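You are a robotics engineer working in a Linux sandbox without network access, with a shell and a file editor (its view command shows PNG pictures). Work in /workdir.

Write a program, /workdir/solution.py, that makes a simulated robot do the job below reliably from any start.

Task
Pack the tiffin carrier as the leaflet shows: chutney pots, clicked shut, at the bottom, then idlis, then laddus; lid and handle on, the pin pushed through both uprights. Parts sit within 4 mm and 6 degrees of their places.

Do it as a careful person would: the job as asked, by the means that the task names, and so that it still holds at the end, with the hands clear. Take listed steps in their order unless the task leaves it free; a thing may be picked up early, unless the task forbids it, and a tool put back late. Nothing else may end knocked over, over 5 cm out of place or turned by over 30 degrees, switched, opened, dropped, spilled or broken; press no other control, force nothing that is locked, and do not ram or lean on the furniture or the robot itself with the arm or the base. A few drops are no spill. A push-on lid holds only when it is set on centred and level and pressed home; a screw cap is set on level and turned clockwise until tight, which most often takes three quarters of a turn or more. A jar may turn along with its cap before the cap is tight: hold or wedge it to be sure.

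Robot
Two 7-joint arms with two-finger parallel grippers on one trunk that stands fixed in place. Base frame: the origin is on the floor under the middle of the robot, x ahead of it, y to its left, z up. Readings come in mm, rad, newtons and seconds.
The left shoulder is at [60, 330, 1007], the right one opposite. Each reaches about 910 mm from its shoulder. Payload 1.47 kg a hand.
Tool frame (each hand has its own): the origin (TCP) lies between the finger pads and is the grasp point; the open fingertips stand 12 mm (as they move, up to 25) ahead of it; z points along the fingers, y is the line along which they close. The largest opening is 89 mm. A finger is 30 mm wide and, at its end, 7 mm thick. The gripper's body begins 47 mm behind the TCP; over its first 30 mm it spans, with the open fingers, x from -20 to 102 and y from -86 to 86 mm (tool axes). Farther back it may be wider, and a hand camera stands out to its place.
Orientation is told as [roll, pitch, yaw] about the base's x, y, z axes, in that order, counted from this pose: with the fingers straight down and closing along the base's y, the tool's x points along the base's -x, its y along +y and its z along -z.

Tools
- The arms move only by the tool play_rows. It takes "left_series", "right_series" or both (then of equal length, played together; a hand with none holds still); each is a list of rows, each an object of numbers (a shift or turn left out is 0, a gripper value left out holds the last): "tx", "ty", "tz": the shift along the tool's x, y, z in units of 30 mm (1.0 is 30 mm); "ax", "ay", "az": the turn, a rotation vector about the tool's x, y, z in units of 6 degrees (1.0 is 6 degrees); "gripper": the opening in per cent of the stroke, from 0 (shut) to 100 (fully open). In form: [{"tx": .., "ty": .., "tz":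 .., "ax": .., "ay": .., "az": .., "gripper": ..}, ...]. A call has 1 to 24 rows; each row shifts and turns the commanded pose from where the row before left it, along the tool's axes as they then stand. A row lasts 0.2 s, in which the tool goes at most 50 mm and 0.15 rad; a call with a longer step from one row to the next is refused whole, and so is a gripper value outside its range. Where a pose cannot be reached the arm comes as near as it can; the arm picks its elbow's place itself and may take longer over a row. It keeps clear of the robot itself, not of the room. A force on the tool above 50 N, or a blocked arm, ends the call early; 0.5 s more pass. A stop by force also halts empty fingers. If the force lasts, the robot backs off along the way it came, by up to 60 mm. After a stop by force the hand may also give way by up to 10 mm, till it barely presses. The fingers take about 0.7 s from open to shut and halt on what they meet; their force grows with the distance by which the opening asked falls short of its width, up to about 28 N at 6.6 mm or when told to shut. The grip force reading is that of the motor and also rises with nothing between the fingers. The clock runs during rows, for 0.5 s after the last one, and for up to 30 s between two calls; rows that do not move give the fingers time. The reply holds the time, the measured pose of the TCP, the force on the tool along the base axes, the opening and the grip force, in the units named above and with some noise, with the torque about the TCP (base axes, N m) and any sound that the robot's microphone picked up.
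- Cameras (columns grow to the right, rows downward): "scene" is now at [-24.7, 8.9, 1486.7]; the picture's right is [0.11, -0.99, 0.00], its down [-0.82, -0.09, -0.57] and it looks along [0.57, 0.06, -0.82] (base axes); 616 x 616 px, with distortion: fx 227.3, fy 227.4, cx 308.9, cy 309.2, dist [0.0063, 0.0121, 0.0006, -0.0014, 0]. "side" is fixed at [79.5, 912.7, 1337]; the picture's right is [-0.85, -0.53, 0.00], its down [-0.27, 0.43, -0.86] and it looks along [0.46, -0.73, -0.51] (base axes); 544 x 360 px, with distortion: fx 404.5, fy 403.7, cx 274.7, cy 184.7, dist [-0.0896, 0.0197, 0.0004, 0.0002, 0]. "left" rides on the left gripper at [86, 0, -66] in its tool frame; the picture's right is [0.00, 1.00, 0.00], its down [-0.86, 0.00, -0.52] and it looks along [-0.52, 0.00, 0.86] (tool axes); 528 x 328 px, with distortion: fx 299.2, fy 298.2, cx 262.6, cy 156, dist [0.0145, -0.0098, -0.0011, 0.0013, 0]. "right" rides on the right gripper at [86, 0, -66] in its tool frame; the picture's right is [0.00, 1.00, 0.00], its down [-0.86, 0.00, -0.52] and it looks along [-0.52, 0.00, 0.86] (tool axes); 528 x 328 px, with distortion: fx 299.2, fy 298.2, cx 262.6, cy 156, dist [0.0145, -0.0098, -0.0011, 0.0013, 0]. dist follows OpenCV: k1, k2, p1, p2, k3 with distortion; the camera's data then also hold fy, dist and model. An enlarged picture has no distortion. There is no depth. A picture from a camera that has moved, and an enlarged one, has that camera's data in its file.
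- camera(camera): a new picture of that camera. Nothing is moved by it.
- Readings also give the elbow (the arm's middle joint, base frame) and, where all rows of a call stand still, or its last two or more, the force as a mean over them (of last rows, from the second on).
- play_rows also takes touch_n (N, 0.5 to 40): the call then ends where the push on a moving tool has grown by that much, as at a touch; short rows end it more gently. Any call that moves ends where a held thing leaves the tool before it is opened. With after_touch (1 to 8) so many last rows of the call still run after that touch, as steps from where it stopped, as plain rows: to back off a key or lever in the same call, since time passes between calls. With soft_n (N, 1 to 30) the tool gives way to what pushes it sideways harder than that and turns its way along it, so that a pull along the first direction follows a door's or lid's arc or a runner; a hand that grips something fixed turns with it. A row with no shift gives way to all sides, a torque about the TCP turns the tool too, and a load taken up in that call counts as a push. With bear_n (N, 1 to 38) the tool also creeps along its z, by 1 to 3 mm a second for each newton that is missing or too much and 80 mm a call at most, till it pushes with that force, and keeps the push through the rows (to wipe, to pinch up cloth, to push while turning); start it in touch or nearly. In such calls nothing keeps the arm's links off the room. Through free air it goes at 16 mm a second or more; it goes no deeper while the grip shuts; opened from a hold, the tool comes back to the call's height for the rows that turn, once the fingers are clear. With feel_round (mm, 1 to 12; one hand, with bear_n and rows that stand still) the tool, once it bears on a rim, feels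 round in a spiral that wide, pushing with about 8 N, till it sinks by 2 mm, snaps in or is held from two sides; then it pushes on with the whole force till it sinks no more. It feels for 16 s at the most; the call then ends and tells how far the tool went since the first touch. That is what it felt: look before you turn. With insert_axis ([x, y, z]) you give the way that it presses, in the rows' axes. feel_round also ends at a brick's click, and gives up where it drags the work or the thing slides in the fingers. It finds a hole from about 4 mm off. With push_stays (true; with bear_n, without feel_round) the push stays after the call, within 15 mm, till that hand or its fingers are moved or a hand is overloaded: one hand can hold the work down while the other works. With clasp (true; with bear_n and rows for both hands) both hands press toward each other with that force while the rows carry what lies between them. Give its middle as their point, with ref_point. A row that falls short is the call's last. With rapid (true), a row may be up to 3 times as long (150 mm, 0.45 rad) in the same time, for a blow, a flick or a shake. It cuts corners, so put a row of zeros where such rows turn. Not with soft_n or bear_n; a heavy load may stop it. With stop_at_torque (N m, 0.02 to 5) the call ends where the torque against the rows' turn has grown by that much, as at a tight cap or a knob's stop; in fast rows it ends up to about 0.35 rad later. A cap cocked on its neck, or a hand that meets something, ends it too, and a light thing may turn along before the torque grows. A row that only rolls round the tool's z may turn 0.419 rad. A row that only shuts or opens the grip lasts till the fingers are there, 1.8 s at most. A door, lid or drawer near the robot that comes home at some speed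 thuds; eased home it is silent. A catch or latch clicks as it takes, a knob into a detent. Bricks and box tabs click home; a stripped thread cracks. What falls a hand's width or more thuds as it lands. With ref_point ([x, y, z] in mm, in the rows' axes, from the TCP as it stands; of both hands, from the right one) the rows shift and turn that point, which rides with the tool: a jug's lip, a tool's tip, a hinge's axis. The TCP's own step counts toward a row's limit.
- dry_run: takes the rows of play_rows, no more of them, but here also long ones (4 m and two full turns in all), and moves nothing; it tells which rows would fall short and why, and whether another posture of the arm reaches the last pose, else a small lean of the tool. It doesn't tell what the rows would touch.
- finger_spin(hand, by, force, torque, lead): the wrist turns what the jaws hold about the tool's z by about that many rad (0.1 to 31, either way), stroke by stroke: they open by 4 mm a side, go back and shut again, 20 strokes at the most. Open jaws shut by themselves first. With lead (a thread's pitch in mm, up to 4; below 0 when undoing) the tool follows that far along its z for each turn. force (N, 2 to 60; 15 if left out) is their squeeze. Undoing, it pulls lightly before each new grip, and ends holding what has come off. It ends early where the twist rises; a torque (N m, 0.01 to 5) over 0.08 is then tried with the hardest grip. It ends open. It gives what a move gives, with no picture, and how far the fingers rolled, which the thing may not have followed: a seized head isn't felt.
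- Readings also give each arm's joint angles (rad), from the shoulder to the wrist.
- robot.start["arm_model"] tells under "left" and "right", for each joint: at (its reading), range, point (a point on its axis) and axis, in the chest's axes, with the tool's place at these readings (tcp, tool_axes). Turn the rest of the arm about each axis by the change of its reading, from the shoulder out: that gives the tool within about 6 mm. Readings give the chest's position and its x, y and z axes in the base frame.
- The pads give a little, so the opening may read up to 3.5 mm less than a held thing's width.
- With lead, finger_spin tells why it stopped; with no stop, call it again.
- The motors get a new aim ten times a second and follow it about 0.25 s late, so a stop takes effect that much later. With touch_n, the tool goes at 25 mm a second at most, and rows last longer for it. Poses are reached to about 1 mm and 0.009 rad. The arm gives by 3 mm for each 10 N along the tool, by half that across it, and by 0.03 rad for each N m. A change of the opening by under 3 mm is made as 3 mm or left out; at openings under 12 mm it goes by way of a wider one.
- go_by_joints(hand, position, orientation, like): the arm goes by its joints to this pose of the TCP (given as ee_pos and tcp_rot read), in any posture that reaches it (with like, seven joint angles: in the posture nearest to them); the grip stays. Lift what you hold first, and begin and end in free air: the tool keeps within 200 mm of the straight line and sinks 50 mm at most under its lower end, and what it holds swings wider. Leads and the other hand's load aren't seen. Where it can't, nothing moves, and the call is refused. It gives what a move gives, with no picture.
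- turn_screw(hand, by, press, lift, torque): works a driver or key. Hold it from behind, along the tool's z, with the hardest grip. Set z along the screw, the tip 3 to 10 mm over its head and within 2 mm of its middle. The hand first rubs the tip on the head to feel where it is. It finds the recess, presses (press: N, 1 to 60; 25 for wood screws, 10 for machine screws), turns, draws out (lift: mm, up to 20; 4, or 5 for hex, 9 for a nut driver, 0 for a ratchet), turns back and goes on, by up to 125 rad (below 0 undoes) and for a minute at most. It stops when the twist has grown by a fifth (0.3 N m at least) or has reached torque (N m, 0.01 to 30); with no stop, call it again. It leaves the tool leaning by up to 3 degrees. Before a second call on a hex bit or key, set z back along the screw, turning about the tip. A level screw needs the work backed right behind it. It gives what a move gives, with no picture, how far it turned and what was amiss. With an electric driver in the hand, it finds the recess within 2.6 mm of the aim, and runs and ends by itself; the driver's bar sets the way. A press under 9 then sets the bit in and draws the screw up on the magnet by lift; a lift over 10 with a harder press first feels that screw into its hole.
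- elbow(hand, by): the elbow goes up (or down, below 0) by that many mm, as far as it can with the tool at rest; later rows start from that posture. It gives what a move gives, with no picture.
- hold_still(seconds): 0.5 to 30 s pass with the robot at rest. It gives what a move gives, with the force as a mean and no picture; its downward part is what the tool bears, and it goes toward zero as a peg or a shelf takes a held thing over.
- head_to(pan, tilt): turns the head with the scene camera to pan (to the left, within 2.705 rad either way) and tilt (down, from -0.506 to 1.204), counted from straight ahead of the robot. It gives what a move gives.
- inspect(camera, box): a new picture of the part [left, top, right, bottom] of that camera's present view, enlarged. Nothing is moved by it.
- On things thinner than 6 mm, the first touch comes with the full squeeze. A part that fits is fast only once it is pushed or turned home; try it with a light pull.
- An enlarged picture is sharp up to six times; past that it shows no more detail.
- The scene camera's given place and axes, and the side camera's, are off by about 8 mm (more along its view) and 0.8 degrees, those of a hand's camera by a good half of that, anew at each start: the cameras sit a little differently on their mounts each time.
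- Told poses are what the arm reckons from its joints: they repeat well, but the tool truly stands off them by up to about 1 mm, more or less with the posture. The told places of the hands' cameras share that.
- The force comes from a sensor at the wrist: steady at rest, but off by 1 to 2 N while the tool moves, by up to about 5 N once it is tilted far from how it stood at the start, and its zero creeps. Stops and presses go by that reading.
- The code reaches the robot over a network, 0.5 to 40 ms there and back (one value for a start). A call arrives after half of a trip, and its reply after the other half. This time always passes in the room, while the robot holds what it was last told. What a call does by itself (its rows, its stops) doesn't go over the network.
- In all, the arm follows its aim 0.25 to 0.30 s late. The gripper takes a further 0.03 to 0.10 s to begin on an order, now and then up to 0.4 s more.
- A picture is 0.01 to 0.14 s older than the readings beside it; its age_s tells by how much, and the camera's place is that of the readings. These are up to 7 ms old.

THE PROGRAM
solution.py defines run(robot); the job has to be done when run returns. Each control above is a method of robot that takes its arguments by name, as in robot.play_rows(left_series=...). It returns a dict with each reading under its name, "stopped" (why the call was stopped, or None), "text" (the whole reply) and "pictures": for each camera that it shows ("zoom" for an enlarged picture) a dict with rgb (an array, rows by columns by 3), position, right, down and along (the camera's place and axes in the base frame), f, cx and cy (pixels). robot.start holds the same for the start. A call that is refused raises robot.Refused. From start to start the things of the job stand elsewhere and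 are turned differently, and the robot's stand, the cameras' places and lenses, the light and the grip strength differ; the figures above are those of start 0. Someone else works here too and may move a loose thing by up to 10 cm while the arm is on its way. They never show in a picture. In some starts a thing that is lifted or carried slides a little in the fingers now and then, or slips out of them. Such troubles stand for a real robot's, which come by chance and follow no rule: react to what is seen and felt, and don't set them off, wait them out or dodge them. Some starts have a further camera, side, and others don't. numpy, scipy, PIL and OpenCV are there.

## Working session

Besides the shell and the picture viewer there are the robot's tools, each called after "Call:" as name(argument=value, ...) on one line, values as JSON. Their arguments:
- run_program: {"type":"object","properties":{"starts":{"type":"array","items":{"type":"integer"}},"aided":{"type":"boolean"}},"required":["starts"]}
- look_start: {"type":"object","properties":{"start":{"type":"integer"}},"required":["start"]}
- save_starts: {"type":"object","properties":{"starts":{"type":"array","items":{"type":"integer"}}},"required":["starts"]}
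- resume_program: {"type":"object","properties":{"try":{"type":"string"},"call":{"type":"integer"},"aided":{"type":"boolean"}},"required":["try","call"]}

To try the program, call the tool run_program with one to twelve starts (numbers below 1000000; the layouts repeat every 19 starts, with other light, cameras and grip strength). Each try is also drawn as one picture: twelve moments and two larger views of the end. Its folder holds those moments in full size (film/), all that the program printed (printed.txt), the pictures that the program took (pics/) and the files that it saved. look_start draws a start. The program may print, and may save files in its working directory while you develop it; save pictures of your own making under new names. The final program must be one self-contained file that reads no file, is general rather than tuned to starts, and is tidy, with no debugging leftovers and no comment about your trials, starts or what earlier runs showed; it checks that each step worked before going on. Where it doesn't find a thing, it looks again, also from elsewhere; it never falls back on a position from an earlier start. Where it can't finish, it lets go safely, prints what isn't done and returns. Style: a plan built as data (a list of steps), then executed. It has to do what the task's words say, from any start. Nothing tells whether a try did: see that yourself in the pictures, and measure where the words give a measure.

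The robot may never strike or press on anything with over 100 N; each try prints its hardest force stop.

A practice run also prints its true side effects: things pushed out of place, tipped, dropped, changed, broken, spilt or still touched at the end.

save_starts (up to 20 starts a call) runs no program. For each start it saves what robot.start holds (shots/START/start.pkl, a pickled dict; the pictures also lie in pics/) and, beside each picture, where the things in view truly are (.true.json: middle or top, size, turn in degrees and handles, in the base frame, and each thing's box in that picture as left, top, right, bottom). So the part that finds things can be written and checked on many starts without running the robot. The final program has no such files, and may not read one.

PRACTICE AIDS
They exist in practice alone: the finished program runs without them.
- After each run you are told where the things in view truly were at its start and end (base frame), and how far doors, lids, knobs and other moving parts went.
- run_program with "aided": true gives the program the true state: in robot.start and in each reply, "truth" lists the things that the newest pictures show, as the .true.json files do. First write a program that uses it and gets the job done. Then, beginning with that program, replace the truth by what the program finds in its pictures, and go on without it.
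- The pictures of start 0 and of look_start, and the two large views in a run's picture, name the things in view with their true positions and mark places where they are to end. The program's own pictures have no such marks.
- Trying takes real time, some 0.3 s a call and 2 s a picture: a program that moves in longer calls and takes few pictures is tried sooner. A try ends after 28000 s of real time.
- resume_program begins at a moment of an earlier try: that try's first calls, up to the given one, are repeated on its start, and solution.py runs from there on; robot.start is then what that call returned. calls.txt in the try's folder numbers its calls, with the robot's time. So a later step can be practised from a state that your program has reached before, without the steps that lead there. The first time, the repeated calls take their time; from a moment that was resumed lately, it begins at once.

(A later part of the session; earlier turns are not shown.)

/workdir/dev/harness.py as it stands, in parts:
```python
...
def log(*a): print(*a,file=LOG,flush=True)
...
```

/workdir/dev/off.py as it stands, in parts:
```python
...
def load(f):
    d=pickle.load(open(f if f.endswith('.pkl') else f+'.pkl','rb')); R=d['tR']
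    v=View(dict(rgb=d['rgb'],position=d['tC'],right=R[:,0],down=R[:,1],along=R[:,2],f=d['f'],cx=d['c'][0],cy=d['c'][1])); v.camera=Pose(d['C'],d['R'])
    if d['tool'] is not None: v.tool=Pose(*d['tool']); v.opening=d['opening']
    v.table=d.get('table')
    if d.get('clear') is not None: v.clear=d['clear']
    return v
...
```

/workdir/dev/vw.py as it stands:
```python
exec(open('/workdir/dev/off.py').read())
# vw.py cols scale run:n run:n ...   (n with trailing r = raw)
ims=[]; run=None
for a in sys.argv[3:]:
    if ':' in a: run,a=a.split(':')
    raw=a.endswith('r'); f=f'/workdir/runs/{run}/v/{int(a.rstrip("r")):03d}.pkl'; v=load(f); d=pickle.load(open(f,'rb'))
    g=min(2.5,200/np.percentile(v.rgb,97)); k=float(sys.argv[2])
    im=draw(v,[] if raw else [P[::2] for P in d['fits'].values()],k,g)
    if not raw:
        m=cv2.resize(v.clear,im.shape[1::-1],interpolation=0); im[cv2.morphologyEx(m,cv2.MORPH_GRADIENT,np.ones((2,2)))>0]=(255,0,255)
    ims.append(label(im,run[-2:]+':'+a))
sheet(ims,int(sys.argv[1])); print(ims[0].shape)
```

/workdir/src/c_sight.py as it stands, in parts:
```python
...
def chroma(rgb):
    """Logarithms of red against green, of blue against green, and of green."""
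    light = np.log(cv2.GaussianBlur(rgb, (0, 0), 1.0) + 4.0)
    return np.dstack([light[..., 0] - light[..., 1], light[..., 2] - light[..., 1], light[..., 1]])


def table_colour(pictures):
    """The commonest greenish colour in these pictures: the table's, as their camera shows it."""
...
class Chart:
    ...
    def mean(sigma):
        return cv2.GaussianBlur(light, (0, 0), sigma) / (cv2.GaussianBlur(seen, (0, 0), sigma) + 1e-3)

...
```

Call:
run_program(starts=[125,126,127,128,129,130,131,132,133,134,135,137], aided=true)

```text
start 125: the program ran to its end; ended at 1170 s after 696 calls; force stops 0; side effects: none; picture: runs/062_start125/film.png
truly, at the start (base frame, mm): tiffin carrier frame middle [739.0, 13.0, 830.0], turned 96.0 degrees; tiffin tin middle [698.0, 204.0, 764.0], turned -87.0 degrees; tiffin tin middle [716.0, 405.0, 764.0], turned -168.0 degrees; tiffin tin middle [524.0, 457.0, 764.0], turned -148.0 degrees; green chutney pot middle [569.0, 96.0, 755.0], turned 11.0 degrees; small idli middle [743.0, -164.0, 755.0], turned -105.0 degrees; boondi laddu middle [671.0, -150.0, 761.0], turned -105.0 degrees; green chutney pot middle [528.0, 169.0, 755.0], turned -105.0 degrees; small idli middle [724.0, -238.0, 755.0], turned -105.0 degrees; boondi laddu middle [653.0, -219.0, 761.0], turned -105.0 degrees; green chutney pot middle [500.0, 32.0, 755.0], turned -178.0 degrees; small idli middle [704.0, -313.0, 755.0], turned -105.0 degrees; boondi laddu middle [635.0, -289.0, 761.0], turned -105.0 degrees; tiffin lid middle [465.0, -98.0, 749.0], turned -14.0 degrees; tiffin handle middle [521.0, -308.0, 769.0], turned -56.0 degrees; tiffin locking pin middle [402.0, -286.0, 756.0], turned 179.0 degrees
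truly, at the end (base frame, mm): tiffin carrier frame middle [599.0, -6.0, 830.0], turned 90.0 degrees; tiffin tin middle [600.0, -6.0, 768.0], turned -90.0 degrees; tiffin tin middle [599.0, -5.0, 812.0], turned 90.0 degrees; tiffin tin middle [600.0, -6.0, 856.0], turned -90.0 degrees; green chutney pot middle [585.0, 20.0, 763.0], turned -126.0 degrees; small idli middle [584.0, 20.0, 803.0], turned 48.0 degrees; boondi laddu middle [587.0, 15.0, 854.0], turned -111.0 degrees; green chutney pot middle [585.0, -31.0, 763.0], turned -15.0 degrees; small idli middle [629.0, -5.0, 803.0], turned -72.0 degrees; boondi laddu middle [625.0, -5.0, 854.0], turned -108.0 degrees; green chutney pot middle [630.0, -5.0, 763.0], turned -119.0 degrees; small idli middle [584.0, -30.0, 803.0], turned -156.0 degrees; boondi laddu middle [587.0, -27.0, 854.0], turned -12.0 degrees; tiffin lid middle [599.0, -6.0, 884.0], turned 166.0 degrees; tiffin handle middle [599.0, -6.0, 923.0], turned 90.0 degrees; tiffin locking pin middle [599.0, -12.0, 901.0], turned 180.0 degrees
pack pot 3: the left hand was stopped on its way: stopped in row 5 (left hand): the held thing left the tool; the commanded pose is now the measured one
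pack pot 3: the left hand was stopped on its way: stopped in row 14 (left hand): the held thing left the tool; the commanded pose is now the measured one
put tin 3 in the frame: the left hand was stopped on its way: stopped in row 13 (left hand): the held thing left the tool; the commanded pose is now the measured one
The carrier is packed.

start 126: the program ran to its end; ended at 13 s after 29 calls; force stops 0; side effects: none; picture: runs/062_start126/film.png
truly, at the start (base frame, mm): tiffin carrier frame middle [630.0, 70.0, 830.0], turned -146.0 degrees; tiffin tin middle [567.0, 284.0, 764.0], turned -113.0 degrees; tiffin tin middle [584.0, 496.0, 764.0], turned 80.0 degrees; tiffin tin middle [394.0, 473.0, 764.0], turned -120.0 degrees; green chutney pot middle [351.0, 296.0, 755.0], turned 29.0 degrees; small idli middle [595.0, -68.0, 755.0], turned -90.0 degrees; boondi laddu middle [522.0, -73.0, 761.0], turned -90.0 degrees; green chutney pot middle [448.0, 187.0, 755.0], turned -177.0 degrees; small idli middle [595.0, -145.0, 755.0], turned -90.0 degrees; boondi laddu middle [522.0, -145.0, 761.0], turned -90.0 degrees; green chutney pot middle [385.0, 104.0, 755.0], turned -89.0 degrees; small idli middle [595.0, -222.0, 755.0], turned -90.0 degrees; boondi laddu middle [522.0, -217.0, 761.0], turned -90.0 degrees; tiffin lid middle [347.0, -30.0, 749.0], turned -9.0 degrees; tiffin handle middle [509.0, -365.0, 769.0], turned -45.0 degrees; tiffin locking pin middle [334.0, -216.0, 756.0], turned -154.0 degrees
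truly, at the end (base frame, mm): tiffin carrier frame middle [630.0, 70.0, 830.0], turned -146.0 degrees; tiffin tin middle [567.0, 284.0, 764.0], turned -113.0 degrees; tiffin tin middle [584.0, 496.0, 764.0], turned 80.0 degrees; tiffin tin middle [394.0, 473.0, 764.0], turned -120.0 degrees; green chutney pot middle [351.0, 296.0, 755.0], turned 29.0 degrees; small idli middle [595.0, -68.0, 755.0], turned -90.0 degrees; boondi laddu middle [522.0, -73.0, 761.0], turned -90.0 degrees; green chutney pot middle [448.0, 187.0, 755.0], turned -177.0 degrees; small idli middle [595.0, -145.0, 755.0], turned -90.0 degrees; boondi laddu middle [522.0, -145.0, 761.0], turned -90.0 degrees; green chutney pot middle [385.0, 104.0, 755.0], turned -89.0 degrees; small idli middle [595.0, -222.0, 755.0], turned -90.0 degrees; boondi laddu middle [522.0, -217.0, 761.0], turned -90.0 degrees; tiffin lid middle [347.0, -30.0, 749.0], turned -9.0 degrees; tiffin handle middle [509.0, -365.0, 769.0], turned -45.0 degrees; tiffin locking pin middle [334.0, -216.0, 756.0], turned -154.0 degrees
look at the table: the table is not in sight
look at the table: the table is not in sight
look at the table: the table is not in sight
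look at the table: the table is not in sight
look at the table: the table is not in sight
look at the table: the table is not in sight
look at the table: the table is not in sight
look at the table: the table is not in sight
Not done: look at the table; stand the frame within reach; put tin 1 in the frame; pack pot 1; pack pot 2; pack pot 3; click on cap 1; click on cap 2; click on cap 3; stand the carrier within reach of the tray; put tin 2 in the frame; pack idli 1; pack idli 2; pack idli 3; put tin 3 in the frame; pack laddu 1; pack laddu 2; pack laddu 3; put the lid on; put the handle on; push the pin through; clear the hands

start 127: the program ran to its end; ended at 1076 s after 667 calls; force stops 0; side effects: none; picture: runs/062_start127/film.png
truly, at the start (base frame, mm): tiffin carrier frame middle [707.0, 139.0, 830.0], turned -126.0 degrees; tiffin tin middle [706.0, 323.0, 764.0], turned 85.0 degrees; tiffin tin middle [781.0, 550.0, 764.0], turned 24.0 degrees; tiffin tin middle [560.0, 529.0, 764.0], turned 9.0 degrees; green chutney pot middle [568.0, 280.0, 755.0], turned -150.0 degrees; small idli middle [725.0, -12.0, 755.0], turned -86.0 degrees; boondi laddu middle [653.0, -22.0, 761.0], turned -86.0 degrees; green chutney pot middle [559.0, 198.0, 755.0], turned 10.0 degrees; small idli middle [731.0, -89.0, 755.0], turned -86.0 degrees; boondi laddu middle [658.0, -94.0, 761.0], turned -86.0 degrees; green chutney pot middle [566.0, 127.0, 755.0], turned 162.0 degrees; small idli middle [737.0, -165.0, 755.0], turned -86.0 degrees; boondi laddu middle [664.0, -166.0, 761.0], turned -86.0 degrees; tiffin lid middle [504.0, 11.0, 749.0], turned -80.0 degrees; tiffin handle middle [642.0, -297.0, 769.0], turned 167.0 degrees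; tiffin locking pin middle [489.0, -159.0, 756.0], turned 155.0 degrees
truly, at the end (base frame, mm): tiffin carrier frame middle [488.0, 162.0, 830.0], turned -88.0 degrees; tiffin tin middle [488.0, 163.0, 768.0], turned 91.0 degrees; tiffin tin middle [487.0, 162.0, 856.0], turned -88.0 degrees; tiffin tin middle [487.0, 161.0, 812.0], turned -88.0 degrees; green chutney pot middle [474.0, 138.0, 763.0], turned -78.0 degrees; small idli middle [472.0, 187.0, 803.0], turned 13.0 degrees; boondi laddu middle [475.0, 182.0, 854.0], turned -2.0 degrees; green chutney pot middle [518.0, 165.0, 763.0], turned -101.0 degrees; small idli middle [517.0, 162.0, 803.0], turned -106.0 degrees; boondi laddu middle [512.0, 162.0, 854.0], turned -107.0 degrees; green chutney pot middle [473.0, 189.0, 763.0], turned -29.0 degrees; small idli middle [474.0, 137.0, 803.0], turned 98.0 degrees; boondi laddu middle [476.0, 140.0, 854.0], turned -119.0 degrees; tiffin lid middle [487.0, 162.0, 884.0], turned 116.0 degrees; tiffin handle middle [488.0, 161.0, 923.0], turned 91.0 degrees; tiffin locking pin middle [488.0, 153.0, 901.0], turned -179.0 degrees
pack pot 1: the pot slipped from the fingers
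click on cap 1: the cap is not seen to sit in its place
The carrier is packed.

start 128: the program ran to its end; ended at 979 s after 615 calls; force stops 0; side effects: none; picture: runs/062_start128/film.png
truly, at the start (base frame, mm): tiffin carrier frame middle [576.0, 129.0, 830.0], turned -75.0 degrees; tiffin tin middle [578.0, 343.0, 764.0], turned -99.0 degrees; tiffin tin middle [555.0, 596.0, 764.0], turned 164.0 degrees; tiffin tin middle [371.0, 509.0, 764.0], turned 28.0 degrees; green chutney pot middle [460.0, 331.0, 755.0], turned -88.0 degrees; small idli middle [609.0, -51.0, 755.0], turned -103.0 degrees; boondi laddu middle [537.0, -40.0, 761.0], turned -103.0 degrees; green chutney pot middle [422.0, 248.0, 755.0], turned -173.0 degrees; small idli middle [592.0, -126.0, 755.0], turned -103.0 degrees; boondi laddu middle [521.0, -110.0, 761.0], turned -103.0 degrees; green chutney pot middle [434.0, 144.0, 755.0], turned 99.0 degrees; small idli middle [575.0, -201.0, 755.0], turned -103.0 degrees; boondi laddu middle [505.0, -180.0, 761.0], turned -103.0 degrees; tiffin lid middle [372.0, -3.0, 749.0], turned -92.0 degrees; tiffin handle middle [533.0, -312.0, 769.0], turned 154.0 degrees; tiffin locking pin middle [341.0, -201.0, 756.0], turned -164.0 degrees
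truly, at the end (base frame, mm): tiffin carrier frame middle [527.0, 88.0, 830.0], turned -90.0 degrees; tiffin tin middle [528.0, 88.0, 768.0], turned -90.0 degrees; tiffin tin middle [527.0, 89.0, 856.0], turned 91.0 degrees; tiffin tin middle [527.0, 88.0, 812.0], turned -90.0 degrees; green chutney pot middle [513.0, 62.0, 763.0], turned -30.0 degrees; small idli middle [512.0, 115.0, 803.0], turned 84.0 degrees; boondi laddu middle [515.0, 109.0, 854.0], turned -132.0 degrees; green chutney pot middle [558.0, 87.0, 763.0], turned 64.0 degrees; small idli middle [557.0, 88.0, 803.0], turned -72.0 degrees; boondi laddu middle [552.0, 89.0, 854.0], turned -109.0 degrees; green chutney pot middle [514.0, 113.0, 763.0], turned 82.0 degrees; small idli middle [513.0, 63.0, 803.0], turned -48.0 degrees; boondi laddu middle [514.0, 69.0, 854.0], turned -48.0 degrees; tiffin lid middle [528.0, 88.0, 884.0], turned 73.0 degrees; tiffin handle middle [528.0, 88.0, 923.0], turned -90.0 degrees; tiffin locking pin middle [527.0, 80.0, 901.0], turned 179.0 degrees
The carrier is packed.

start 129: the program ran to its end; ended at 967 s after 617 calls; force stops 0; side effects: none; picture: runs/062_start129/film.png
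truly, at the start (base frame, mm): tiffin carrier frame middle [614.0, -26.0, 830.0], turned 3.0 degrees; tiffin tin middle [583.0, 146.0, 764.0], turned -7.0 degrees; tiffin tin middle [666.0, 336.0, 764.0], turned -120.0 degrees; tiffin tin middle [331.0, 359.0, 764.0], turned -99.0 degrees; green chutney pot middle [444.0, 152.0, 755.0], turned 97.0 degrees; small idli middle [587.0, -161.0, 755.0], turned -95.0 degrees; boondi laddu middle [514.0, -160.0, 761.0], turned -95.0 degrees; green chutney pot middle [353.0, 81.0, 755.0], turned -100.0 degrees; small idli middle [581.0, -238.0, 755.0], turned -95.0 degrees; boondi laddu middle [508.0, -232.0, 761.0], turned -95.0 degrees; green chutney pot middle [446.0, -18.0, 755.0], turned -158.0 degrees; small idli middle [574.0, -315.0, 755.0], turned -95.0 degrees; boondi laddu middle [502.0, -304.0, 761.0], turned -95.0 degrees; tiffin lid middle [376.0, -138.0, 749.0], turned -80.0 degrees; tiffin handle middle [449.0, -468.0, 769.0], turned 167.0 degrees; tiffin locking pin middle [411.0, -326.0, 756.0], turned 160.0 degrees
truly, at the end (base frame, mm): tiffin carrier frame middle [584.0, -5.0, 830.0], turned 90.0 degrees; tiffin tin middle [585.0, -5.0, 768.0], turned 90.0 degrees; tiffin tin middle [585.0, -5.0, 812.0], turned -90.0 degrees; tiffin tin middle [584.0, -6.0, 856.0], turned 90.0 degrees; green chutney pot middle [615.0, -5.0, 763.0], turned -107.0 degrees; small idli middle [570.0, 19.0, 803.0], turned -132.0 degrees; boondi laddu middle [573.0, 15.0, 854.0], turned -168.0 degrees; green chutney pot middle [570.0, -30.0, 763.0], turned -94.0 degrees; small idli middle [615.0, -5.0, 803.0], turned -71.0 degrees; boondi laddu middle [609.0, -6.0, 854.0], turned -108.0 degrees; green chutney pot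 middle [570.0, 21.0, 763.0], turned 103.0 degrees; small idli middle [570.0, -31.0, 803.0], turned -47.0 degrees; boondi laddu middle [573.0, -26.0, 854.0], turned -12.0 degrees; tiffin lid middle [584.0, -5.0, 884.0], turned -50.0 degrees; tiffin handle middle [584.0, -5.0, 923.0], turned -90.0 degrees; tiffin locking pin middle [585.0, -14.0, 901.0], turned 180.0 degrees
The carrier is packed.

start 130: the program ran to its end; ended at 1053 s after 658 calls; force stops 0; side effects: none; picture: runs/062_start130/film.png
truly, at the start (base frame, mm): tiffin carrier frame middle [669.0, 77.0, 830.0], turned 7.0 degrees; tiffin tin middle [717.0, 233.0, 764.0], turned -9.0 degrees; tiffin tin middle [707.0, 479.0, 764.0], turned -171.0 degrees; tiffin tin middle [505.0, 421.0, 764.0], turned -92.0 degrees; green chutney pot middle [580.0, 298.0, 755.0], turned 115.0 degrees; small idli middle [719.0, -68.0, 755.0], turned -86.0 degrees; boondi laddu middle [646.0, -78.0, 761.0], turned -86.0 degrees; green chutney pot middle [589.0, 204.0, 755.0], turned -127.0 degrees; small idli middle [724.0, -145.0, 755.0], turned -86.0 degrees; boondi laddu middle [652.0, -150.0, 761.0], turned -86.0 degrees; green chutney pot middle [552.0, 120.0, 755.0], turned -81.0 degrees; small idli middle [730.0, -222.0, 755.0], turned -86.0 degrees; boondi laddu middle [657.0, -222.0, 761.0], turned -86.0 degrees; tiffin lid middle [480.0, -28.0, 749.0], turned 78.0 degrees; tiffin handle middle [677.0, -358.0, 769.0], turned -9.0 degrees; tiffin locking pin middle [459.0, -243.0, 756.0], turned 165.0 degrees
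truly, at the end (base frame, mm): tiffin carrier frame middle [491.0, 123.0, 830.0], turned -91.0 degrees; tiffin tin middle [491.0, 124.0, 768.0], turned -91.0 degrees; tiffin tin middle [491.0, 123.0, 856.0], turned -92.0 degrees; tiffin tin middle [491.0, 123.0, 812.0], turned -92.0 degrees; green chutney pot middle [477.0, 98.0, 763.0], turned -174.0 degrees; small idli middle [477.0, 150.0, 803.0], turned 11.0 degrees; boondi laddu middle [479.0, 144.0, 854.0], turned -112.0 degrees; green chutney pot middle [522.0, 125.0, 763.0], turned 122.0 degrees; small idli middle [520.0, 122.0, 803.0], turned -75.0 degrees; boondi laddu middle [516.0, 123.0, 854.0], turned -109.0 degrees; green chutney pot middle [477.0, 151.0, 763.0], turned 108.0 degrees; small idli middle [476.0, 98.0, 803.0], turned -157.0 degrees; boondi laddu middle [479.0, 102.0, 854.0], turned -121.0 degrees; tiffin lid middle [492.0, 124.0, 884.0], turned -103.0 degrees; tiffin handle middle [492.0, 124.0, 923.0], turned 88.0 degrees; tiffin locking pin middle [492.0, 115.0, 901.0], turned 178.0 degrees
click on cap 1: the cap is not seen to sit in its place
The carrier is packed.

start 131: the program ran to its end; ended at 1057 s after 685 calls; force stops 0; side effects: none; picture: runs/062_start131/film.png
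truly, at the start (base frame, mm): tiffin carrier frame middle [584.0, 37.0, 830.0], turned -158.0 degrees; tiffin tin middle [621.0, 204.0, 764.0], turned -1.0 degrees; tiffin tin middle [682.0, 435.0, 764.0], turned -11.0 degrees; tiffin tin middle [396.0, 383.0, 764.0], turned -29.0 degrees; green chutney pot middle [424.0, 234.0, 755.0], turned -145.0 degrees; small idli middle [601.0, -129.0, 755.0], turned -66.0 degrees; boondi laddu middle [536.0, -162.0, 761.0], turned -66.0 degrees; green chutney pot middle [365.0, 121.0, 755.0], turned -75.0 degrees; small idli middle [632.0, -199.0, 755.0], turned -66.0 degrees; boondi laddu middle [565.0, -228.0, 761.0], turned -66.0 degrees; green chutney pot middle [380.0, 45.0, 755.0], turned -84.0 degrees; small idli middle [663.0, -270.0, 755.0], turned -66.0 degrees; boondi laddu middle [594.0, -294.0, 761.0], turned -66.0 degrees; tiffin lid middle [362.0, -75.0, 749.0], turned -100.0 degrees; tiffin handle middle [282.0, -265.0, 769.0], turned 85.0 degrees; tiffin locking pin middle [420.0, -316.0, 756.0], turned 165.0 degrees
truly, at the end (base frame, mm): tiffin carrier frame middle [589.0, 35.0, 830.0], turned -90.0 degrees; tiffin tin middle [590.0, 33.0, 768.0], turned -89.0 degrees; tiffin tin middle [589.0, 35.0, 856.0], turned -89.0 degrees; tiffin tin middle [590.0, 35.0, 812.0], turned 90.0 degrees; green chutney pot middle [575.0, 8.0, 763.0], turned -62.0 degrees; small idli middle [576.0, 60.0, 803.0], turned -168.0 degrees; boondi laddu middle [578.0, 54.0, 854.0], turned 177.0 degrees; green chutney pot middle [620.0, 32.0, 763.0], turned 97.0 degrees; small idli middle [620.0, 35.0, 803.0], turned -72.0 degrees; boondi laddu middle [614.0, 35.0, 854.0], turned -108.0 degrees; green chutney pot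 middle [577.0, 58.0, 763.0], turned -108.0 degrees; small idli middle [574.0, 9.0, 803.0], turned -48.0 degrees; boondi laddu middle [578.0, 14.0, 854.0], turned -12.0 degrees; tiffin lid middle [590.0, 35.0, 884.0], turned -40.0 degrees; tiffin handle middle [589.0, 35.0, 923.0], turned -90.0 degrees; tiffin locking pin middle [589.0, 26.0, 901.0], turned 179.0 degrees
click on cap 2: the cap does not go down into its place
The carrier is packed.

start 132: the program ran to its end; ended at 946 s after 595 calls; force stops 0; side effects: none; picture: runs/062_start132/film.png
truly, at the start (base frame, mm): tiffin carrier frame middle [518.0, 61.0, 830.0], turned -96.0 degrees; tiffin tin middle [571.0, 278.0, 764.0], turned -42.0 degrees; tiffin tin middle [594.0, 496.0, 764.0], turned -110.0 degrees; tiffin tin middle [373.0, 439.0, 764.0], turned 79.0 degrees; green chutney pot middle [427.0, 320.0, 755.0], turned -176.0 degrees; small idli middle [632.0, -108.0, 755.0], turned -113.0 degrees; boondi laddu middle [562.0, -85.0, 761.0], turned -113.0 degrees; green chutney pot middle [441.0, 204.0, 755.0], turned -95.0 degrees; small idli middle [602.0, -179.0, 755.0], turned -113.0 degrees; boondi laddu middle [535.0, -151.0, 761.0], turned -113.0 degrees; green chutney pot middle [402.0, 108.0, 755.0], turned -117.0 degrees; small idli middle [572.0, -250.0, 755.0], turned -113.0 degrees; boondi laddu middle [507.0, -218.0, 761.0], turned -113.0 degrees; tiffin lid middle [346.0, -31.0, 749.0], turned 91.0 degrees; tiffin handle middle [398.0, -286.0, 769.0], turned 82.0 degrees; tiffin locking pin middle [327.0, -232.0, 756.0], turned 177.0 degrees
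truly, at the end (base frame, mm): tiffin carrier frame middle [519.0, 61.0, 830.0], turned -95.0 degrees; tiffin tin middle [520.0, 61.0, 768.0], turned -95.0 degrees; tiffin tin middle [519.0, 62.0, 856.0], turned -94.0 degrees; tiffin tin middle [520.0, 61.0, 812.0], turned 85.0 degrees; green chutney pot middle [503.0, 37.0, 763.0], turned -116.0 degrees; small idli middle [506.0, 88.0, 803.0], turned 7.0 degrees; boondi laddu middle [509.0, 84.0, 854.0], turned 115.0 degrees; green chutney pot middle [549.0, 57.0, 763.0], turned 145.0 degrees; small idli middle [549.0, 58.0, 803.0], turned 67.0 degrees; boondi laddu middle [542.0, 60.0, 854.0], turned -149.0 degrees; green chutney pot middle [509.0, 88.0, 763.0], turned -144.0 degrees; small idli middle [503.0, 36.0, 803.0], turned 163.0 degrees; boondi laddu middle [504.0, 42.0, 854.0], turned -52.0 degrees; tiffin lid middle [519.0, 63.0, 884.0], turned -80.0 degrees; tiffin handle middle [519.0, 61.0, 923.0], turned -95.0 degrees; tiffin locking pin middle [518.0, 53.0, 901.0], turned 175.0 degrees
pack idli 2: the idli is not where it was
The carrier is packed.

start 133: the program ran to its end; ended at 1090 s after 668 calls; force stops 0; side effects: none; picture: runs/062_start133/film.png
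truly, at the start (base frame, mm): tiffin carrier frame middle [632.0, 66.0, 830.0], turned -94.0 degrees; tiffin tin middle [727.0, 236.0, 764.0], turned -114.0 degrees; tiffin tin middle [700.0, 453.0, 764.0], turned -94.0 degrees; tiffin tin middle [532.0, 516.0, 764.0], turned 103.0 degrees; green chutney pot middle [510.0, 304.0, 755.0], turned 73.0 degrees; small idli middle [739.0, -88.0, 755.0], turned -74.0 degrees; boondi laddu middle [670.0, -113.0, 761.0], turned -74.0 degrees; green chutney pot middle [536.0, 184.0, 755.0], turned 71.0 degrees; small idli middle [760.0, -162.0, 755.0], turned -74.0 degrees; boondi laddu middle [690.0, -182.0, 761.0], turned -74.0 degrees; green chutney pot middle [498.0, 88.0, 755.0], turned -150.0 degrees; small idli middle [782.0, -236.0, 755.0], turned -74.0 degrees; boondi laddu middle [710.0, -251.0, 761.0], turned -74.0 degrees; tiffin lid middle [482.0, -44.0, 749.0], turned 0.0 degrees; tiffin handle middle [455.0, -383.0, 769.0], turned -8.0 degrees; tiffin locking pin middle [496.0, -232.0, 756.0], turned -169.0 degrees
truly, at the end (base frame, mm): tiffin carrier frame middle [506.0, 107.0, 830.0], turned -89.0 degrees; tiffin tin middle [507.0, 106.0, 768.0], turned -90.0 degrees; tiffin tin middle [506.0, 107.0, 812.0], turned 91.0 degrees; tiffin tin middle [507.0, 106.0, 856.0], turned 91.0 degrees; green chutney pot middle [490.0, 80.0, 763.0], turned 90.0 degrees; small idli middle [491.0, 134.0, 803.0], turned 12.0 degrees; boondi laddu middle [494.0, 126.0, 854.0], turned -110.0 degrees; green chutney pot middle [537.0, 106.0, 763.0], turned -154.0 degrees; small idli middle [536.0, 107.0, 803.0], turned -34.0 degrees; boondi laddu middle [531.0, 107.0, 854.0], turned -107.0 degrees; green chutney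 pot middle [493.0, 132.0, 763.0], turned 166.0 degrees; small idli middle [492.0, 81.0, 803.0], turned -155.0 degrees; boondi laddu middle [495.0, 86.0, 854.0], turned 96.0 degrees; tiffin lid middle [506.0, 108.0, 884.0], turned -180.0 degrees; tiffin handle middle [506.0, 107.0, 923.0], turned 90.0 degrees; tiffin locking pin middle [506.0, 99.0, 901.0], turned 179.0 degrees
pack pot 2: the pot slid in the fingers
pack pot 3: the left hand was stopped on its way: stopped in row 4 (left hand): the held thing left the tool; the commanded pose is now the measured one
pack idli 2: the idli slipped from the fingers
The carrier is packed.

start 134: the program ran to its end; ended at 1170 s after 724 calls; force stops 0; side effects: none; picture: runs/062_start134/film.png
truly, at the start (base frame, mm): tiffin carrier frame middle [677.0, 117.0, 830.0], turned 176.0 degrees; tiffin tin middle [738.0, 301.0, 764.0], turned 12.0 degrees; tiffin tin middle [786.0, 507.0, 764.0], turned -108.0 degrees; tiffin tin middle [521.0, 490.0, 764.0], turned 101.0 degrees; green chutney pot middle [598.0, 315.0, 755.0], turned -78.0 degrees; small idli middle [771.0, -41.0, 755.0], turned -82.0 degrees; boondi laddu middle [699.0, -56.0, 761.0], turned -82.0 degrees; green chutney pot middle [614.0, 233.0, 755.0], turned -58.0 degrees; small idli middle [781.0, -118.0, 755.0], turned -82.0 degrees; boondi laddu middle [709.0, -128.0, 761.0], turned -82.0 degrees; green chutney pot middle [544.0, 116.0, 755.0], turned 3.0 degrees; small idli middle [792.0, -194.0, 755.0], turned -82.0 degrees; boondi laddu middle [719.0, -199.0, 761.0], turned -82.0 degrees; tiffin lid middle [505.0, 9.0, 749.0], turned -96.0 degrees; tiffin handle middle [568.0, -282.0, 769.0], turned 106.0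 degrees; tiffin locking pin middle [469.0, -177.0, 756.0], turned 168.0 degrees
truly, at the end (base frame, mm): tiffin carrier frame middle [629.0, 57.0, 830.0], turned 89.0 degrees; tiffin tin middle [629.0, 57.0, 768.0], turned 90.0 degrees; tiffin tin middle [629.0, 58.0, 856.0], turned -89.0 degrees; tiffin tin middle [629.0, 57.0, 812.0], turned -90.0 degrees; green chutney pot middle [615.0, 30.0, 763.0], turned -9.0 degrees; small idli middle [614.0, 83.0, 803.0], turned 11.0 degrees; boondi laddu middle [616.0, 78.0, 854.0], turned -39.0 degrees; green chutney pot middle [660.0, 56.0, 763.0], turned -171.0 degrees; small idli middle [659.0, 56.0, 803.0], turned 143.0 degrees; boondi laddu middle [653.0, 57.0, 854.0], turned -109.0 degrees; green chutney pot middle [616.0, 82.0, 763.0], turned -169.0 degrees; small idli middle [615.0, 31.0, 803.0], turned -12.0 degrees; boondi laddu middle [616.0, 37.0, 854.0], turned -105.0 degrees; tiffin lid middle [629.0, 57.0, 884.0], turned 128.0 degrees; tiffin handle middle [628.0, 56.0, 923.0], turned -91.0 degrees; tiffin locking pin middle [628.0, 48.0, 901.0], turned 179.0 degrees
click on cap 3: the cap is not seen to sit in its place
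The carrier is packed.

start 135: the program ran to its end; ended at 1099 s after 683 calls; force stops 0; side effects: none; picture: runs/062_start135/film.png
truly, at the start (base frame, mm): tiffin carrier frame middle [706.0, 133.0, 830.0], turned 157.0 degrees; tiffin tin middle [684.0, 308.0, 764.0], turned -78.0 degrees; tiffin tin middle [657.0, 524.0, 764.0], turned -130.0 degrees; tiffin tin middle [462.0, 561.0, 764.0], turned -30.0 degrees; green chutney pot middle [550.0, 340.0, 755.0], turned -113.0 degrees; small idli middle [714.0, -6.0, 755.0], turned -88.0 degrees; boondi laddu middle [641.0, -14.0, 761.0], turned -88.0 degrees; green chutney pot middle [502.0, 258.0, 755.0], turned -58.0 degrees; small idli middle [717.0, -83.0, 755.0], turned -88.0 degrees; boondi laddu middle [644.0, -86.0, 761.0], turned -88.0 degrees; green chutney pot middle [558.0, 184.0, 755.0], turned -8.0 degrees; small idli middle [720.0, -160.0, 755.0], turned -88.0 degrees; boondi laddu middle [647.0, -157.0, 761.0], turned -88.0 degrees; tiffin lid middle [498.0, 30.0, 749.0], turned -95.0 degrees; tiffin handle middle [651.0, -275.0, 769.0], turned -179.0 degrees; tiffin locking pin middle [504.0, -252.0, 756.0], turned 177.0 degrees
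truly, at the end (base frame, mm): tiffin carrier frame middle [608.0, 103.0, 830.0], turned 88.0 degrees; tiffin tin middle [609.0, 102.0, 768.0], turned -92.0 degrees; tiffin tin middle [608.0, 104.0, 812.0], turned -91.0 degrees; tiffin tin middle [608.0, 103.0, 856.0], turned 88.0 degrees; green chutney pot middle [593.0, 78.0, 763.0], turned 19.0 degrees; small idli middle [593.0, 130.0, 803.0], turned 82.0 degrees; boondi laddu middle [597.0, 124.0, 854.0], turned -26.0 degrees; green chutney pot middle [639.0, 102.0, 763.0], turned 176.0 degrees; small idli middle [638.0, 102.0, 803.0], turned 106.0 degrees; boondi laddu middle [632.0, 102.0, 854.0], turned -104.0 degrees; green chutney pot middle [597.0, 129.0, 763.0], turned -178.0 degrees; small idli middle [592.0, 79.0, 803.0], turned 94.0 degrees; boondi laddu middle [595.0, 82.0, 854.0], turned -158.0 degrees; tiffin lid middle [608.0, 103.0, 884.0], turned 99.0 degrees; tiffin handle middle [608.0, 102.0, 923.0], turned 88.0 degrees; tiffin locking pin middle [607.0, 94.0, 901.0], turned 178.0 degrees
pack pot 3: the fingers did not close on the pot
The carrier is packed.

start 137: the program ran to its end; ended at 1012 s after 637 calls; force stops 0; side effects: none; picture: runs/062_start137/film.png
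truly, at the start (base frame, mm): tiffin carrier frame middle [704.0, 22.0, 830.0], turned 153.0 degrees; tiffin tin middle [731.0, 223.0, 764.0], turned 93.0 degrees; tiffin tin middle [729.0, 453.0, 764.0], turned 3.0 degrees; tiffin tin middle [541.0, 356.0, 764.0], turned -155.0 degrees; green chutney pot middle [619.0, 231.0, 755.0], turned -86.0 degrees; small idli middle [718.0, -120.0, 755.0], turned -91.0 degrees; boondi laddu middle [645.0, -123.0, 761.0], turned -91.0 degrees; green chutney pot middle [572.0, 135.0, 755.0], turned -83.0 degrees; small idli middle [716.0, -197.0, 755.0], turned -91.0 degrees; boondi laddu middle [643.0, -195.0, 761.0], turned -91.0 degrees; green chutney pot middle [576.0, 48.0, 755.0], turned -84.0 degrees; small idli middle [715.0, -274.0, 755.0], turned -91.0 degrees; boondi laddu middle [642.0, -267.0, 761.0], turned -91.0 degrees; tiffin lid middle [473.0, -81.0, 749.0], turned -37.0 degrees; tiffin handle middle [640.0, -422.0, 769.0], turned 42.0 degrees; tiffin locking pin middle [495.0, -282.0, 756.0], turned -167.0 degrees
truly, at the end (base frame, mm): tiffin carrier frame middle [565.0, 43.0, 830.0], turned 89.0 degrees; tiffin tin middle [566.0, 42.0, 768.0], turned 89.0 degrees; tiffin tin middle [565.0, 42.0, 856.0], turned -92.0 degrees; tiffin tin middle [565.0, 43.0, 812.0], turned 89.0 degrees; green chutney pot middle [551.0, 18.0, 763.0], turned -9.0 degrees; small idli middle [551.0, 68.0, 803.0], turned 10.0 degrees; boondi laddu middle [554.0, 64.0, 854.0], turned -112.0 degrees; green chutney pot middle [597.0, 41.0, 763.0], turned -171.0 degrees; small idli middle [594.0, 42.0, 803.0], turned -74.0 degrees; boondi laddu middle [589.0, 42.0, 854.0], turned -109.0 degrees; green chutney pot middle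 [553.0, 68.0, 763.0], turned 82.0 degrees; small idli middle [551.0, 18.0, 803.0], turned -157.0 degrees; boondi laddu middle [553.0, 21.0, 854.0], turned -49.0 degrees; tiffin lid middle [565.0, 43.0, 884.0], turned 142.0 degrees; tiffin handle middle [565.0, 43.0, 923.0], turned 89.0 degrees; tiffin locking pin middle [565.0, 35.0, 901.0], turned 179.0 degrees
click on cap 2: no hand can bring the cap to its place
The carrier is packed.
```

```bash
cd /workdir; grep -c leant runs/062*/log.txt | tr '\n' ' '; ls runs/062_start126/v | head -3; python3 dev/vw.py 3 0.8 062_start126:3r 4r 5r 6r 2>&1 | tail -1; sed -n 1,125p src/c_sight.py
```

```text
runs/062_start125/log.txt:0 runs/062_start126/log.txt:0 runs/062_start127/log.txt:0 runs/062_start128/log.txt:0 runs/062_start129/log.txt:0 runs/062_start130/log.txt:0 runs/062_start131/log.txt:0 runs/062_start132/log.txt:0 runs/062_start133/log.txt:0 runs/062_start134/log.txt:0 runs/062_start135/log.txt:0 runs/062_start137/log.txt:0 005.pkl
006.pkl
007.pkl
FileNotFoundError: [Errno 2] No such file or directory: '/workdir/runs/062_start126/v/003.pkl'
# ---------------------------------------------------------------- pictures

def sample(image, spots):
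    """The image's values at these pixels, interpolated; 0 outside of it."""
    flat = np.asarray(spots, np.float32).reshape(-1, 2)
    rows = -(-len(flat) // 1024)
    padded = np.resize(flat, (rows, 1024, 2))
    values = cv2.remap(image, padded[..., 0], padded[..., 1], cv2.INTER_LINEAR)
    return values.reshape(rows * 1024, -1)[:len(flat)].reshape(spots.shape[:-1] + image.shape[2:])


def edge_tensor(rgb, sigma, by_hue):
    """Per pixel, how the colour changes along x, along both and along y, in units of the picture's grain."""
    smooth = cv2.GaussianBlur(np.log(rgb + 12.0), (0, 0), sigma)
    if by_hue:
        smooth = 3.0 * smooth - 2.7 * smooth.mean(-1, keepdims=True)
    dx, dy = cv2.Sobel(smooth, -1, 1, 0), cv2.Sobel(smooth, -1, 0, 1)
    tensor = np.dstack([(a * b).sum(-1) for a, b in ((dx, dx), (dx, dy), (dy, dy))])
    energy = (tensor[..., 0] + tensor[..., 2])[rgb.max(-1) > 0]
    return tensor / np.float32(max(np.median(energy), 0.004 / sigma ** 2))


def chroma(rgb):
    """Logarithms of red against green, of blue against green, and of green."""
    light = np.log(cv2.GaussianBlur(rgb, (0, 0), 1.0) + 4.0)
    return np.dstack([light[..., 0] - light[..., 1], light[..., 2] - light[..., 1], light[..., 1]])


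def table_colour(pictures):
    """The commonest greenish colour in these pictures: the table's, as their camera shows it."""
    colours = np.vstack([chroma(rgb)[::3, ::3].reshape(-1, 3) for rgb in pictures])
    colours = colours[(colours[:, 0] < -0.02) & (np.abs(colours[:, 1] + 0.2) < 0.3) & (colours[:, 2] > 3.3)]
    counts, *edges = np.histogram2d(colours[:, 0], colours[:, 1], 100, [[-0.8, 0.2]] * 2)
    peak = np.unravel_index(cv2.GaussianBlur(counts, (0, 0), 2.0).argmax(), counts.shape)
    middle = [edge[index] for edge, index in zip(edges, peak)]
    return np.median(colours[np.linalg.norm(colours[:, :2] - middle, axis=1) < 0.08], 0)


COLOURS = {                                    # tests on the chroma, counted from the table's
    "table": lambda r, b, g: (np.abs(r) < 0.095) & (np.abs(b) < 0.13) & (g > -1.2),
    "cap": lambda r, b, g: (r > 0.75) & (b > -0.2),
    "laddu": lambda r, b, g: (r > 0.36) & (b < -0.4),
    "pot": lambda r, b, g: (r < 0.07) & (b + r < -0.17) & (b < -0.1),
    "tray": lambda r, b, g: (b > 0.25) & (b - r > 0.25),
    "pale": lambda r, b, g: (np.abs(r - 0.24) < 0.15) & (np.abs(b - 0.1) < 0.2) & (g > -0.6),
    "black": lambda r, b, g: ((np.abs(r - 0.2) < 0.15) & (np.abs(b - 0.14) < 0.18)) * np.clip(-2.0 * g, 0, 1),
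}


class View:
    """An undistorted picture with its camera's pose (x right, y down, z along)."""

    def __init__(self, picture, mounting=None, table=None):
        u, _, v = np.linalg.svd(np.array([picture["right"], picture["down"], picture["along"]], float).T)
        self.told = Pose(picture["position"], u @ v)
        self.camera = self.told * mounting if mounting else self.told
        self.f, self.centre = picture["f"], np.array([picture["cx"], picture["cy"]])
        self.rgb = np.asarray(picture["rgb"], np.float32)
        self.table, self.tool, self.opening = table, None, None
        self.clear = np.zeros(self.rgb.shape[:2], np.uint8)
        self.clear[3:-3, 3:-3] = 1
        self.tensors, self.by_hue = {}, False  # by hue, shading counts for little

    def pixels(self, points):
        local = (np.asarray(points, float) - self.camera.p) @ self.camera.R
        return self.centre + self.f * local[..., :2] / np.maximum(local[..., 2:], 1.0)

    def grain(self, place):
        """How many mm a pixel covers at that place."""
        return max((place - self.camera.p) @ self.camera.R[:, 2], 30.0) / self.f

    def on_plane(self, pixels, z):
        """Where the rays through these pixels meet the level plane at height z."""
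        flat = (np.asarray(pixels, float) - self.centre) / self.f
        rays = np.concatenate([flat, np.ones_like(flat[..., :1])], -1) @ self.camera.R.T
        return self.camera.p + rays * (z - self.camera.p[2]) / rays[..., 2:]

    def from_above(self, chart, z, image=None):
        """The picture redrawn on a chart, true for what lies at height z; black where unseen."""
        image = self.rgb if image is None else image.astype(np.float32)
        fineness = chart.scale / self.grain(chart.place(np.array(chart.shape[::-1]) / 2, z))
        image = cv2.GaussianBlur(image, (0, 0), 0.4 * fineness) if fineness > 1.3 else image
        return sample(image, self.pixels(chart.grid(z)))

    def tints(self):
        """The chroma counted from the table's, and the brightness from that of the table nearby."""
        r, b, g = np.moveaxis(chroma(self.rgb) - self.table, -1, 0)
        bare = np.float32(COLOURS["table"](r, b, g))
        light, share = (cv2.blur(cv2.blur(layer, (91, 91)), (61, 61)) for layer in (g * bare, bare))
        return r, b, g - light / (share + 0.005)

    def coloured(self, name):
        return np.float32(COLOURS[name](*self.tints)) * self.clear

    def hide(self, solids, margin=1.0):
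        """Leaves out what these convex solids cover, and a margin round them."""
        for cloud in solids:
            hull = cv2.convexHull(np.clip(self.pixels(cloud), -5000, 5000).astype(np.int32))
            cv2.fillConvexPoly(self.clear, hull, 0)
            cv2.polylines(self.clear, [hull], True, 0, 1 + int(2 * margin / self.grain(cloud.mean(0))))

    def without(self, solids, margin=1.0):
        """A copy of the view in which these solids are left out."""
        twin = copy.copy(self)
        twin.clear = self.clear.copy()
        twin.hide(solids, margin)
        return twin

    def confine(self, cloud):
        """Leaves out all that lies round these points."""
        hull = cv2.convexHull(np.clip(self.pixels(cloud), -5000, 5000).astype(np.int32))
        self.clear &= cv2.fillConvexPoly(np.zeros_like(self.clear), hull, 1)

    def shows(self, points):
        return sample(self.clear, self.pixels(points)) > 0

    def contrast(self, spots, normals, sigma):
        """How strongly an edge runs through these pixels, across these directions."""
        if (key := (sigma, self.by_hue)) not in self.tensors:
            self.tensors[key] = edge_tensor(self.rgb, *key)
        xx, xy, yy = np.moveaxis(sample(self.tensors[key], spots), -1, 0)
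        across = np.maximum(xx * normals[..., 0] ** 2 + 2 * xy * normals.prod(-1) + yy * normals[..., 1] ** 2, 0)
        along = np.maximum(xx + yy - across, 0)
        return np.maximum(np.sqrt(across) - 0.8 * np.sqrt(along), 0)
```

View /workdir/runs/062_start126/film.png

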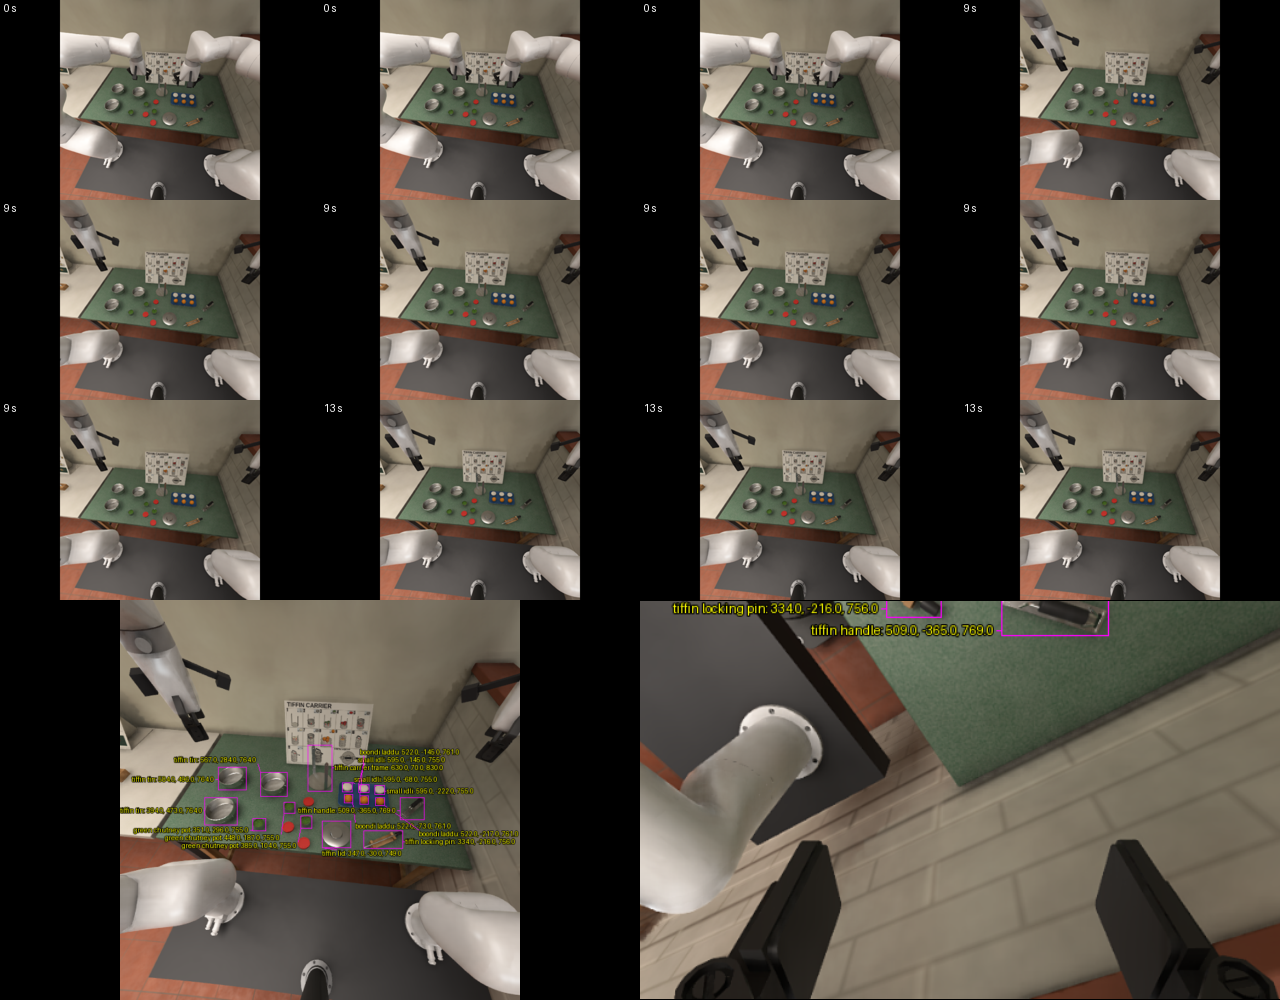

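```bash
cd /workdir; cat > /tmp/c1.py <<'E'
exec(open('/workdir/dev/off.py').read())
import re
out=[]
for r in sorted(glob.glob('/workdir/runs/05[0-4]*')+glob.glob('/workdir/runs/062*')):
    if not os.path.exists(r+'/log.txt'): continue
    P=[m.groups() for l in open(r+'/log.txt') if (m:=re.match(r'(\d+) PIC (scene|left|right)',l))]
    row=[]
    for cam,k in (('scene',3),('left',7),('right',7)):
        ns=[n for n,c in P if c==cam][:k]
        if not ns or not os.path.exists(r+'/v/%03d.pkl'%int(ns[0])): continue
        vs=[load(r+'/v/%03d.pkl'%int(n)) for n in ns]
        c=np.vstack([chroma(v.rgb)[::3,::3].reshape(-1,3) for v in vs]); t=table_colour([v.rgb for v in vs])
        row.append((t.round(2),round(float((np.linalg.norm(c[:,:2]-t[:2],axis=1)<0.08).mean()),2)))
    print(r[-12:],*[x for e in row for x in e])
E
python3 /tmp/c1.py | awk 'NR%2==0 || /126/'
```

```text
/050_start58 [-0.2 -0.2  4.6] 0.24 [-0.2 -0.2  5. ] 0.53 [-0.2 -0.2  4.6] 0.54
/050_start71 [-0.2 -0.2  4.5] 0.34 [-0.2 -0.2  4.6] 0.59 [-0.2 -0.2  4.5] 0.55
/050_start74 [-0.2 -0.2  4.7] 0.38 [-0.2 -0.1  4.8] 0.64
/050_start78 [-0.1 -0.3  4.5] 0.3 [-0.1 -0.3  4.7] 0.61 [-0.1 -0.2  4.4] 0.57
/050_start81 [-0.2 -0.2  4.6] 0.32 [-0.2 -0.1  4.8] 0.57 [-0.2 -0.2  4.5] 0.51
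/050_start85 [-0.2 -0.2  4.6] 0.26 [-0.2 -0.2  4.8] 0.55 [-0.2 -0.2  4.6] 0.46
/051_start74 [-0.2 -0.2  4.7] 0.38 [-0.2 -0.1  4.8] 0.64 [-0.2 -0.1  4.6] 0.54
/052_start86 [-0.2 -0.2  4.6] 0.31 [-0.1 -0.2  4.6] 0.53 [-0.2 -0.2  4.6] 0.55
/052_start88 [-0.2 -0.2  4.4] 0.37 [-0.2 -0.2  4.7] 0.61 [-0.2 -0.2  4.7] 0.54
/052_start90 [-0.1 -0.3  4.5] 0.34 [-0.1 -0.3  4.7] 0.61 [-0.2 -0.2  4.5] 0.54
/052_start93 [-0.2 -0.2  4.4] 0.36 [-0.2 -0.2  4.7] 0.64 [-0.2 -0.2  4.5] 0.54
/052_start97 [-0.2 -0.2  4.5] 0.3 [-0.2 -0.2  4.7] 0.6 [-0.2 -0.2  4.5] 0.56
/052_start99 [-0.2 -0.2  4.4] 0.29 [-0.2 -0.2  4.7] 0.52 [-0.2 -0.2  4.4] 0.44
053_start102 [-0.2 -0.2  4.5] 0.35 [-0.1 -0.3  4.6] 0.61 [-0.1 -0.2  4.5] 0.54
053_start105 [-0.2 -0.2  4.6] 0.31 [-0.2 -0.2  4.6] 0.54 [-0.1 -0.2  4.7] 0.55
053_start107 [-0.2 -0.2  4.7] 0.35 [-0.2 -0.2  4.7] 0.61 [-0.2 -0.2  4.4] 0.53
053_start109 [-0.1 -0.2  4.3] 0.32 [-0.2 -0.2  4.6] 0.6 [-0.1 -0.2  4.3] 0.53
053_start112 [-0.2 -0.2  4.5] 0.38 [-0.1 -0.2  4.7] 0.64 [-0.1 -0.2  4.6] 0.54
/053_start94 [-0.2 -0.2  4.6] 0.34 [-0.2 -0.2  4.7] 0.58 [-0.2 -0.2  4.5] 0.51
054_start114 [-0.2 -0.2  4.4] 0.32 [-0.2 -0.2  4.7] 0.6 [-0.2 -0.2  4.6] 0.55
054_start116 [-0.2 -0.2  4.5] 0.28 [-0.2 -0.2  4.8] 0.59 [-0.1 -0.2  4.6] 0.56
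054_start118 [-0.1 -0.3  4.3] 0.23 [-0.1 -0.2  4.7] 0.52 [-0.1 -0.2  4.4] 0.45
054_start120 [-0.1 -0.3  4.5] 0.37 [-0.1 -0.2  4.6] 0.61 [-0.1 -0.3  4.7] 0.5
054_start122 [-0.2 -0.2  4.6] 0.29 [-0.2 -0.2  4.7] 0.64 [-0.2 -0.2  4.6] 0.58
054_start124 [-0.2 -0.2  4.6] 0.3 [-0.1 -0.2  4.7] 0.54 [-0.2 -0.1  4.6] 0.55
062_start126 [-0.1  0.   4.2] 0.0
062_start128 [-0.2 -0.2  4.4] 0.33 [-0.1 -0.2  4.5] 0.6 [-0.1 -0.2  4.5] 0.54
062_start130 [-0.2 -0.2  4.8] 0.26 [-0.2 -0.1  4.9] 0.5 [-0.2 -0.1  4.8] 0.44
062_start132 [-0.2 -0.3  4.5] 0.37 [-0.2 -0.3  4.6] 0.57 [-0.1 -0.3  4.4] 0.5
062_start134 [-0.2 -0.2  4.3] 0.24 [-0.2 -0.2  4.9] 0.54 [-0.1 -0.2  4.3] 0.52
062_start137 [-0.2 -0.2  4.6] 0.28 [-0.1 -0.2  4.6] 0.53 [-0.2 -0.2  4.6] 0.44
```

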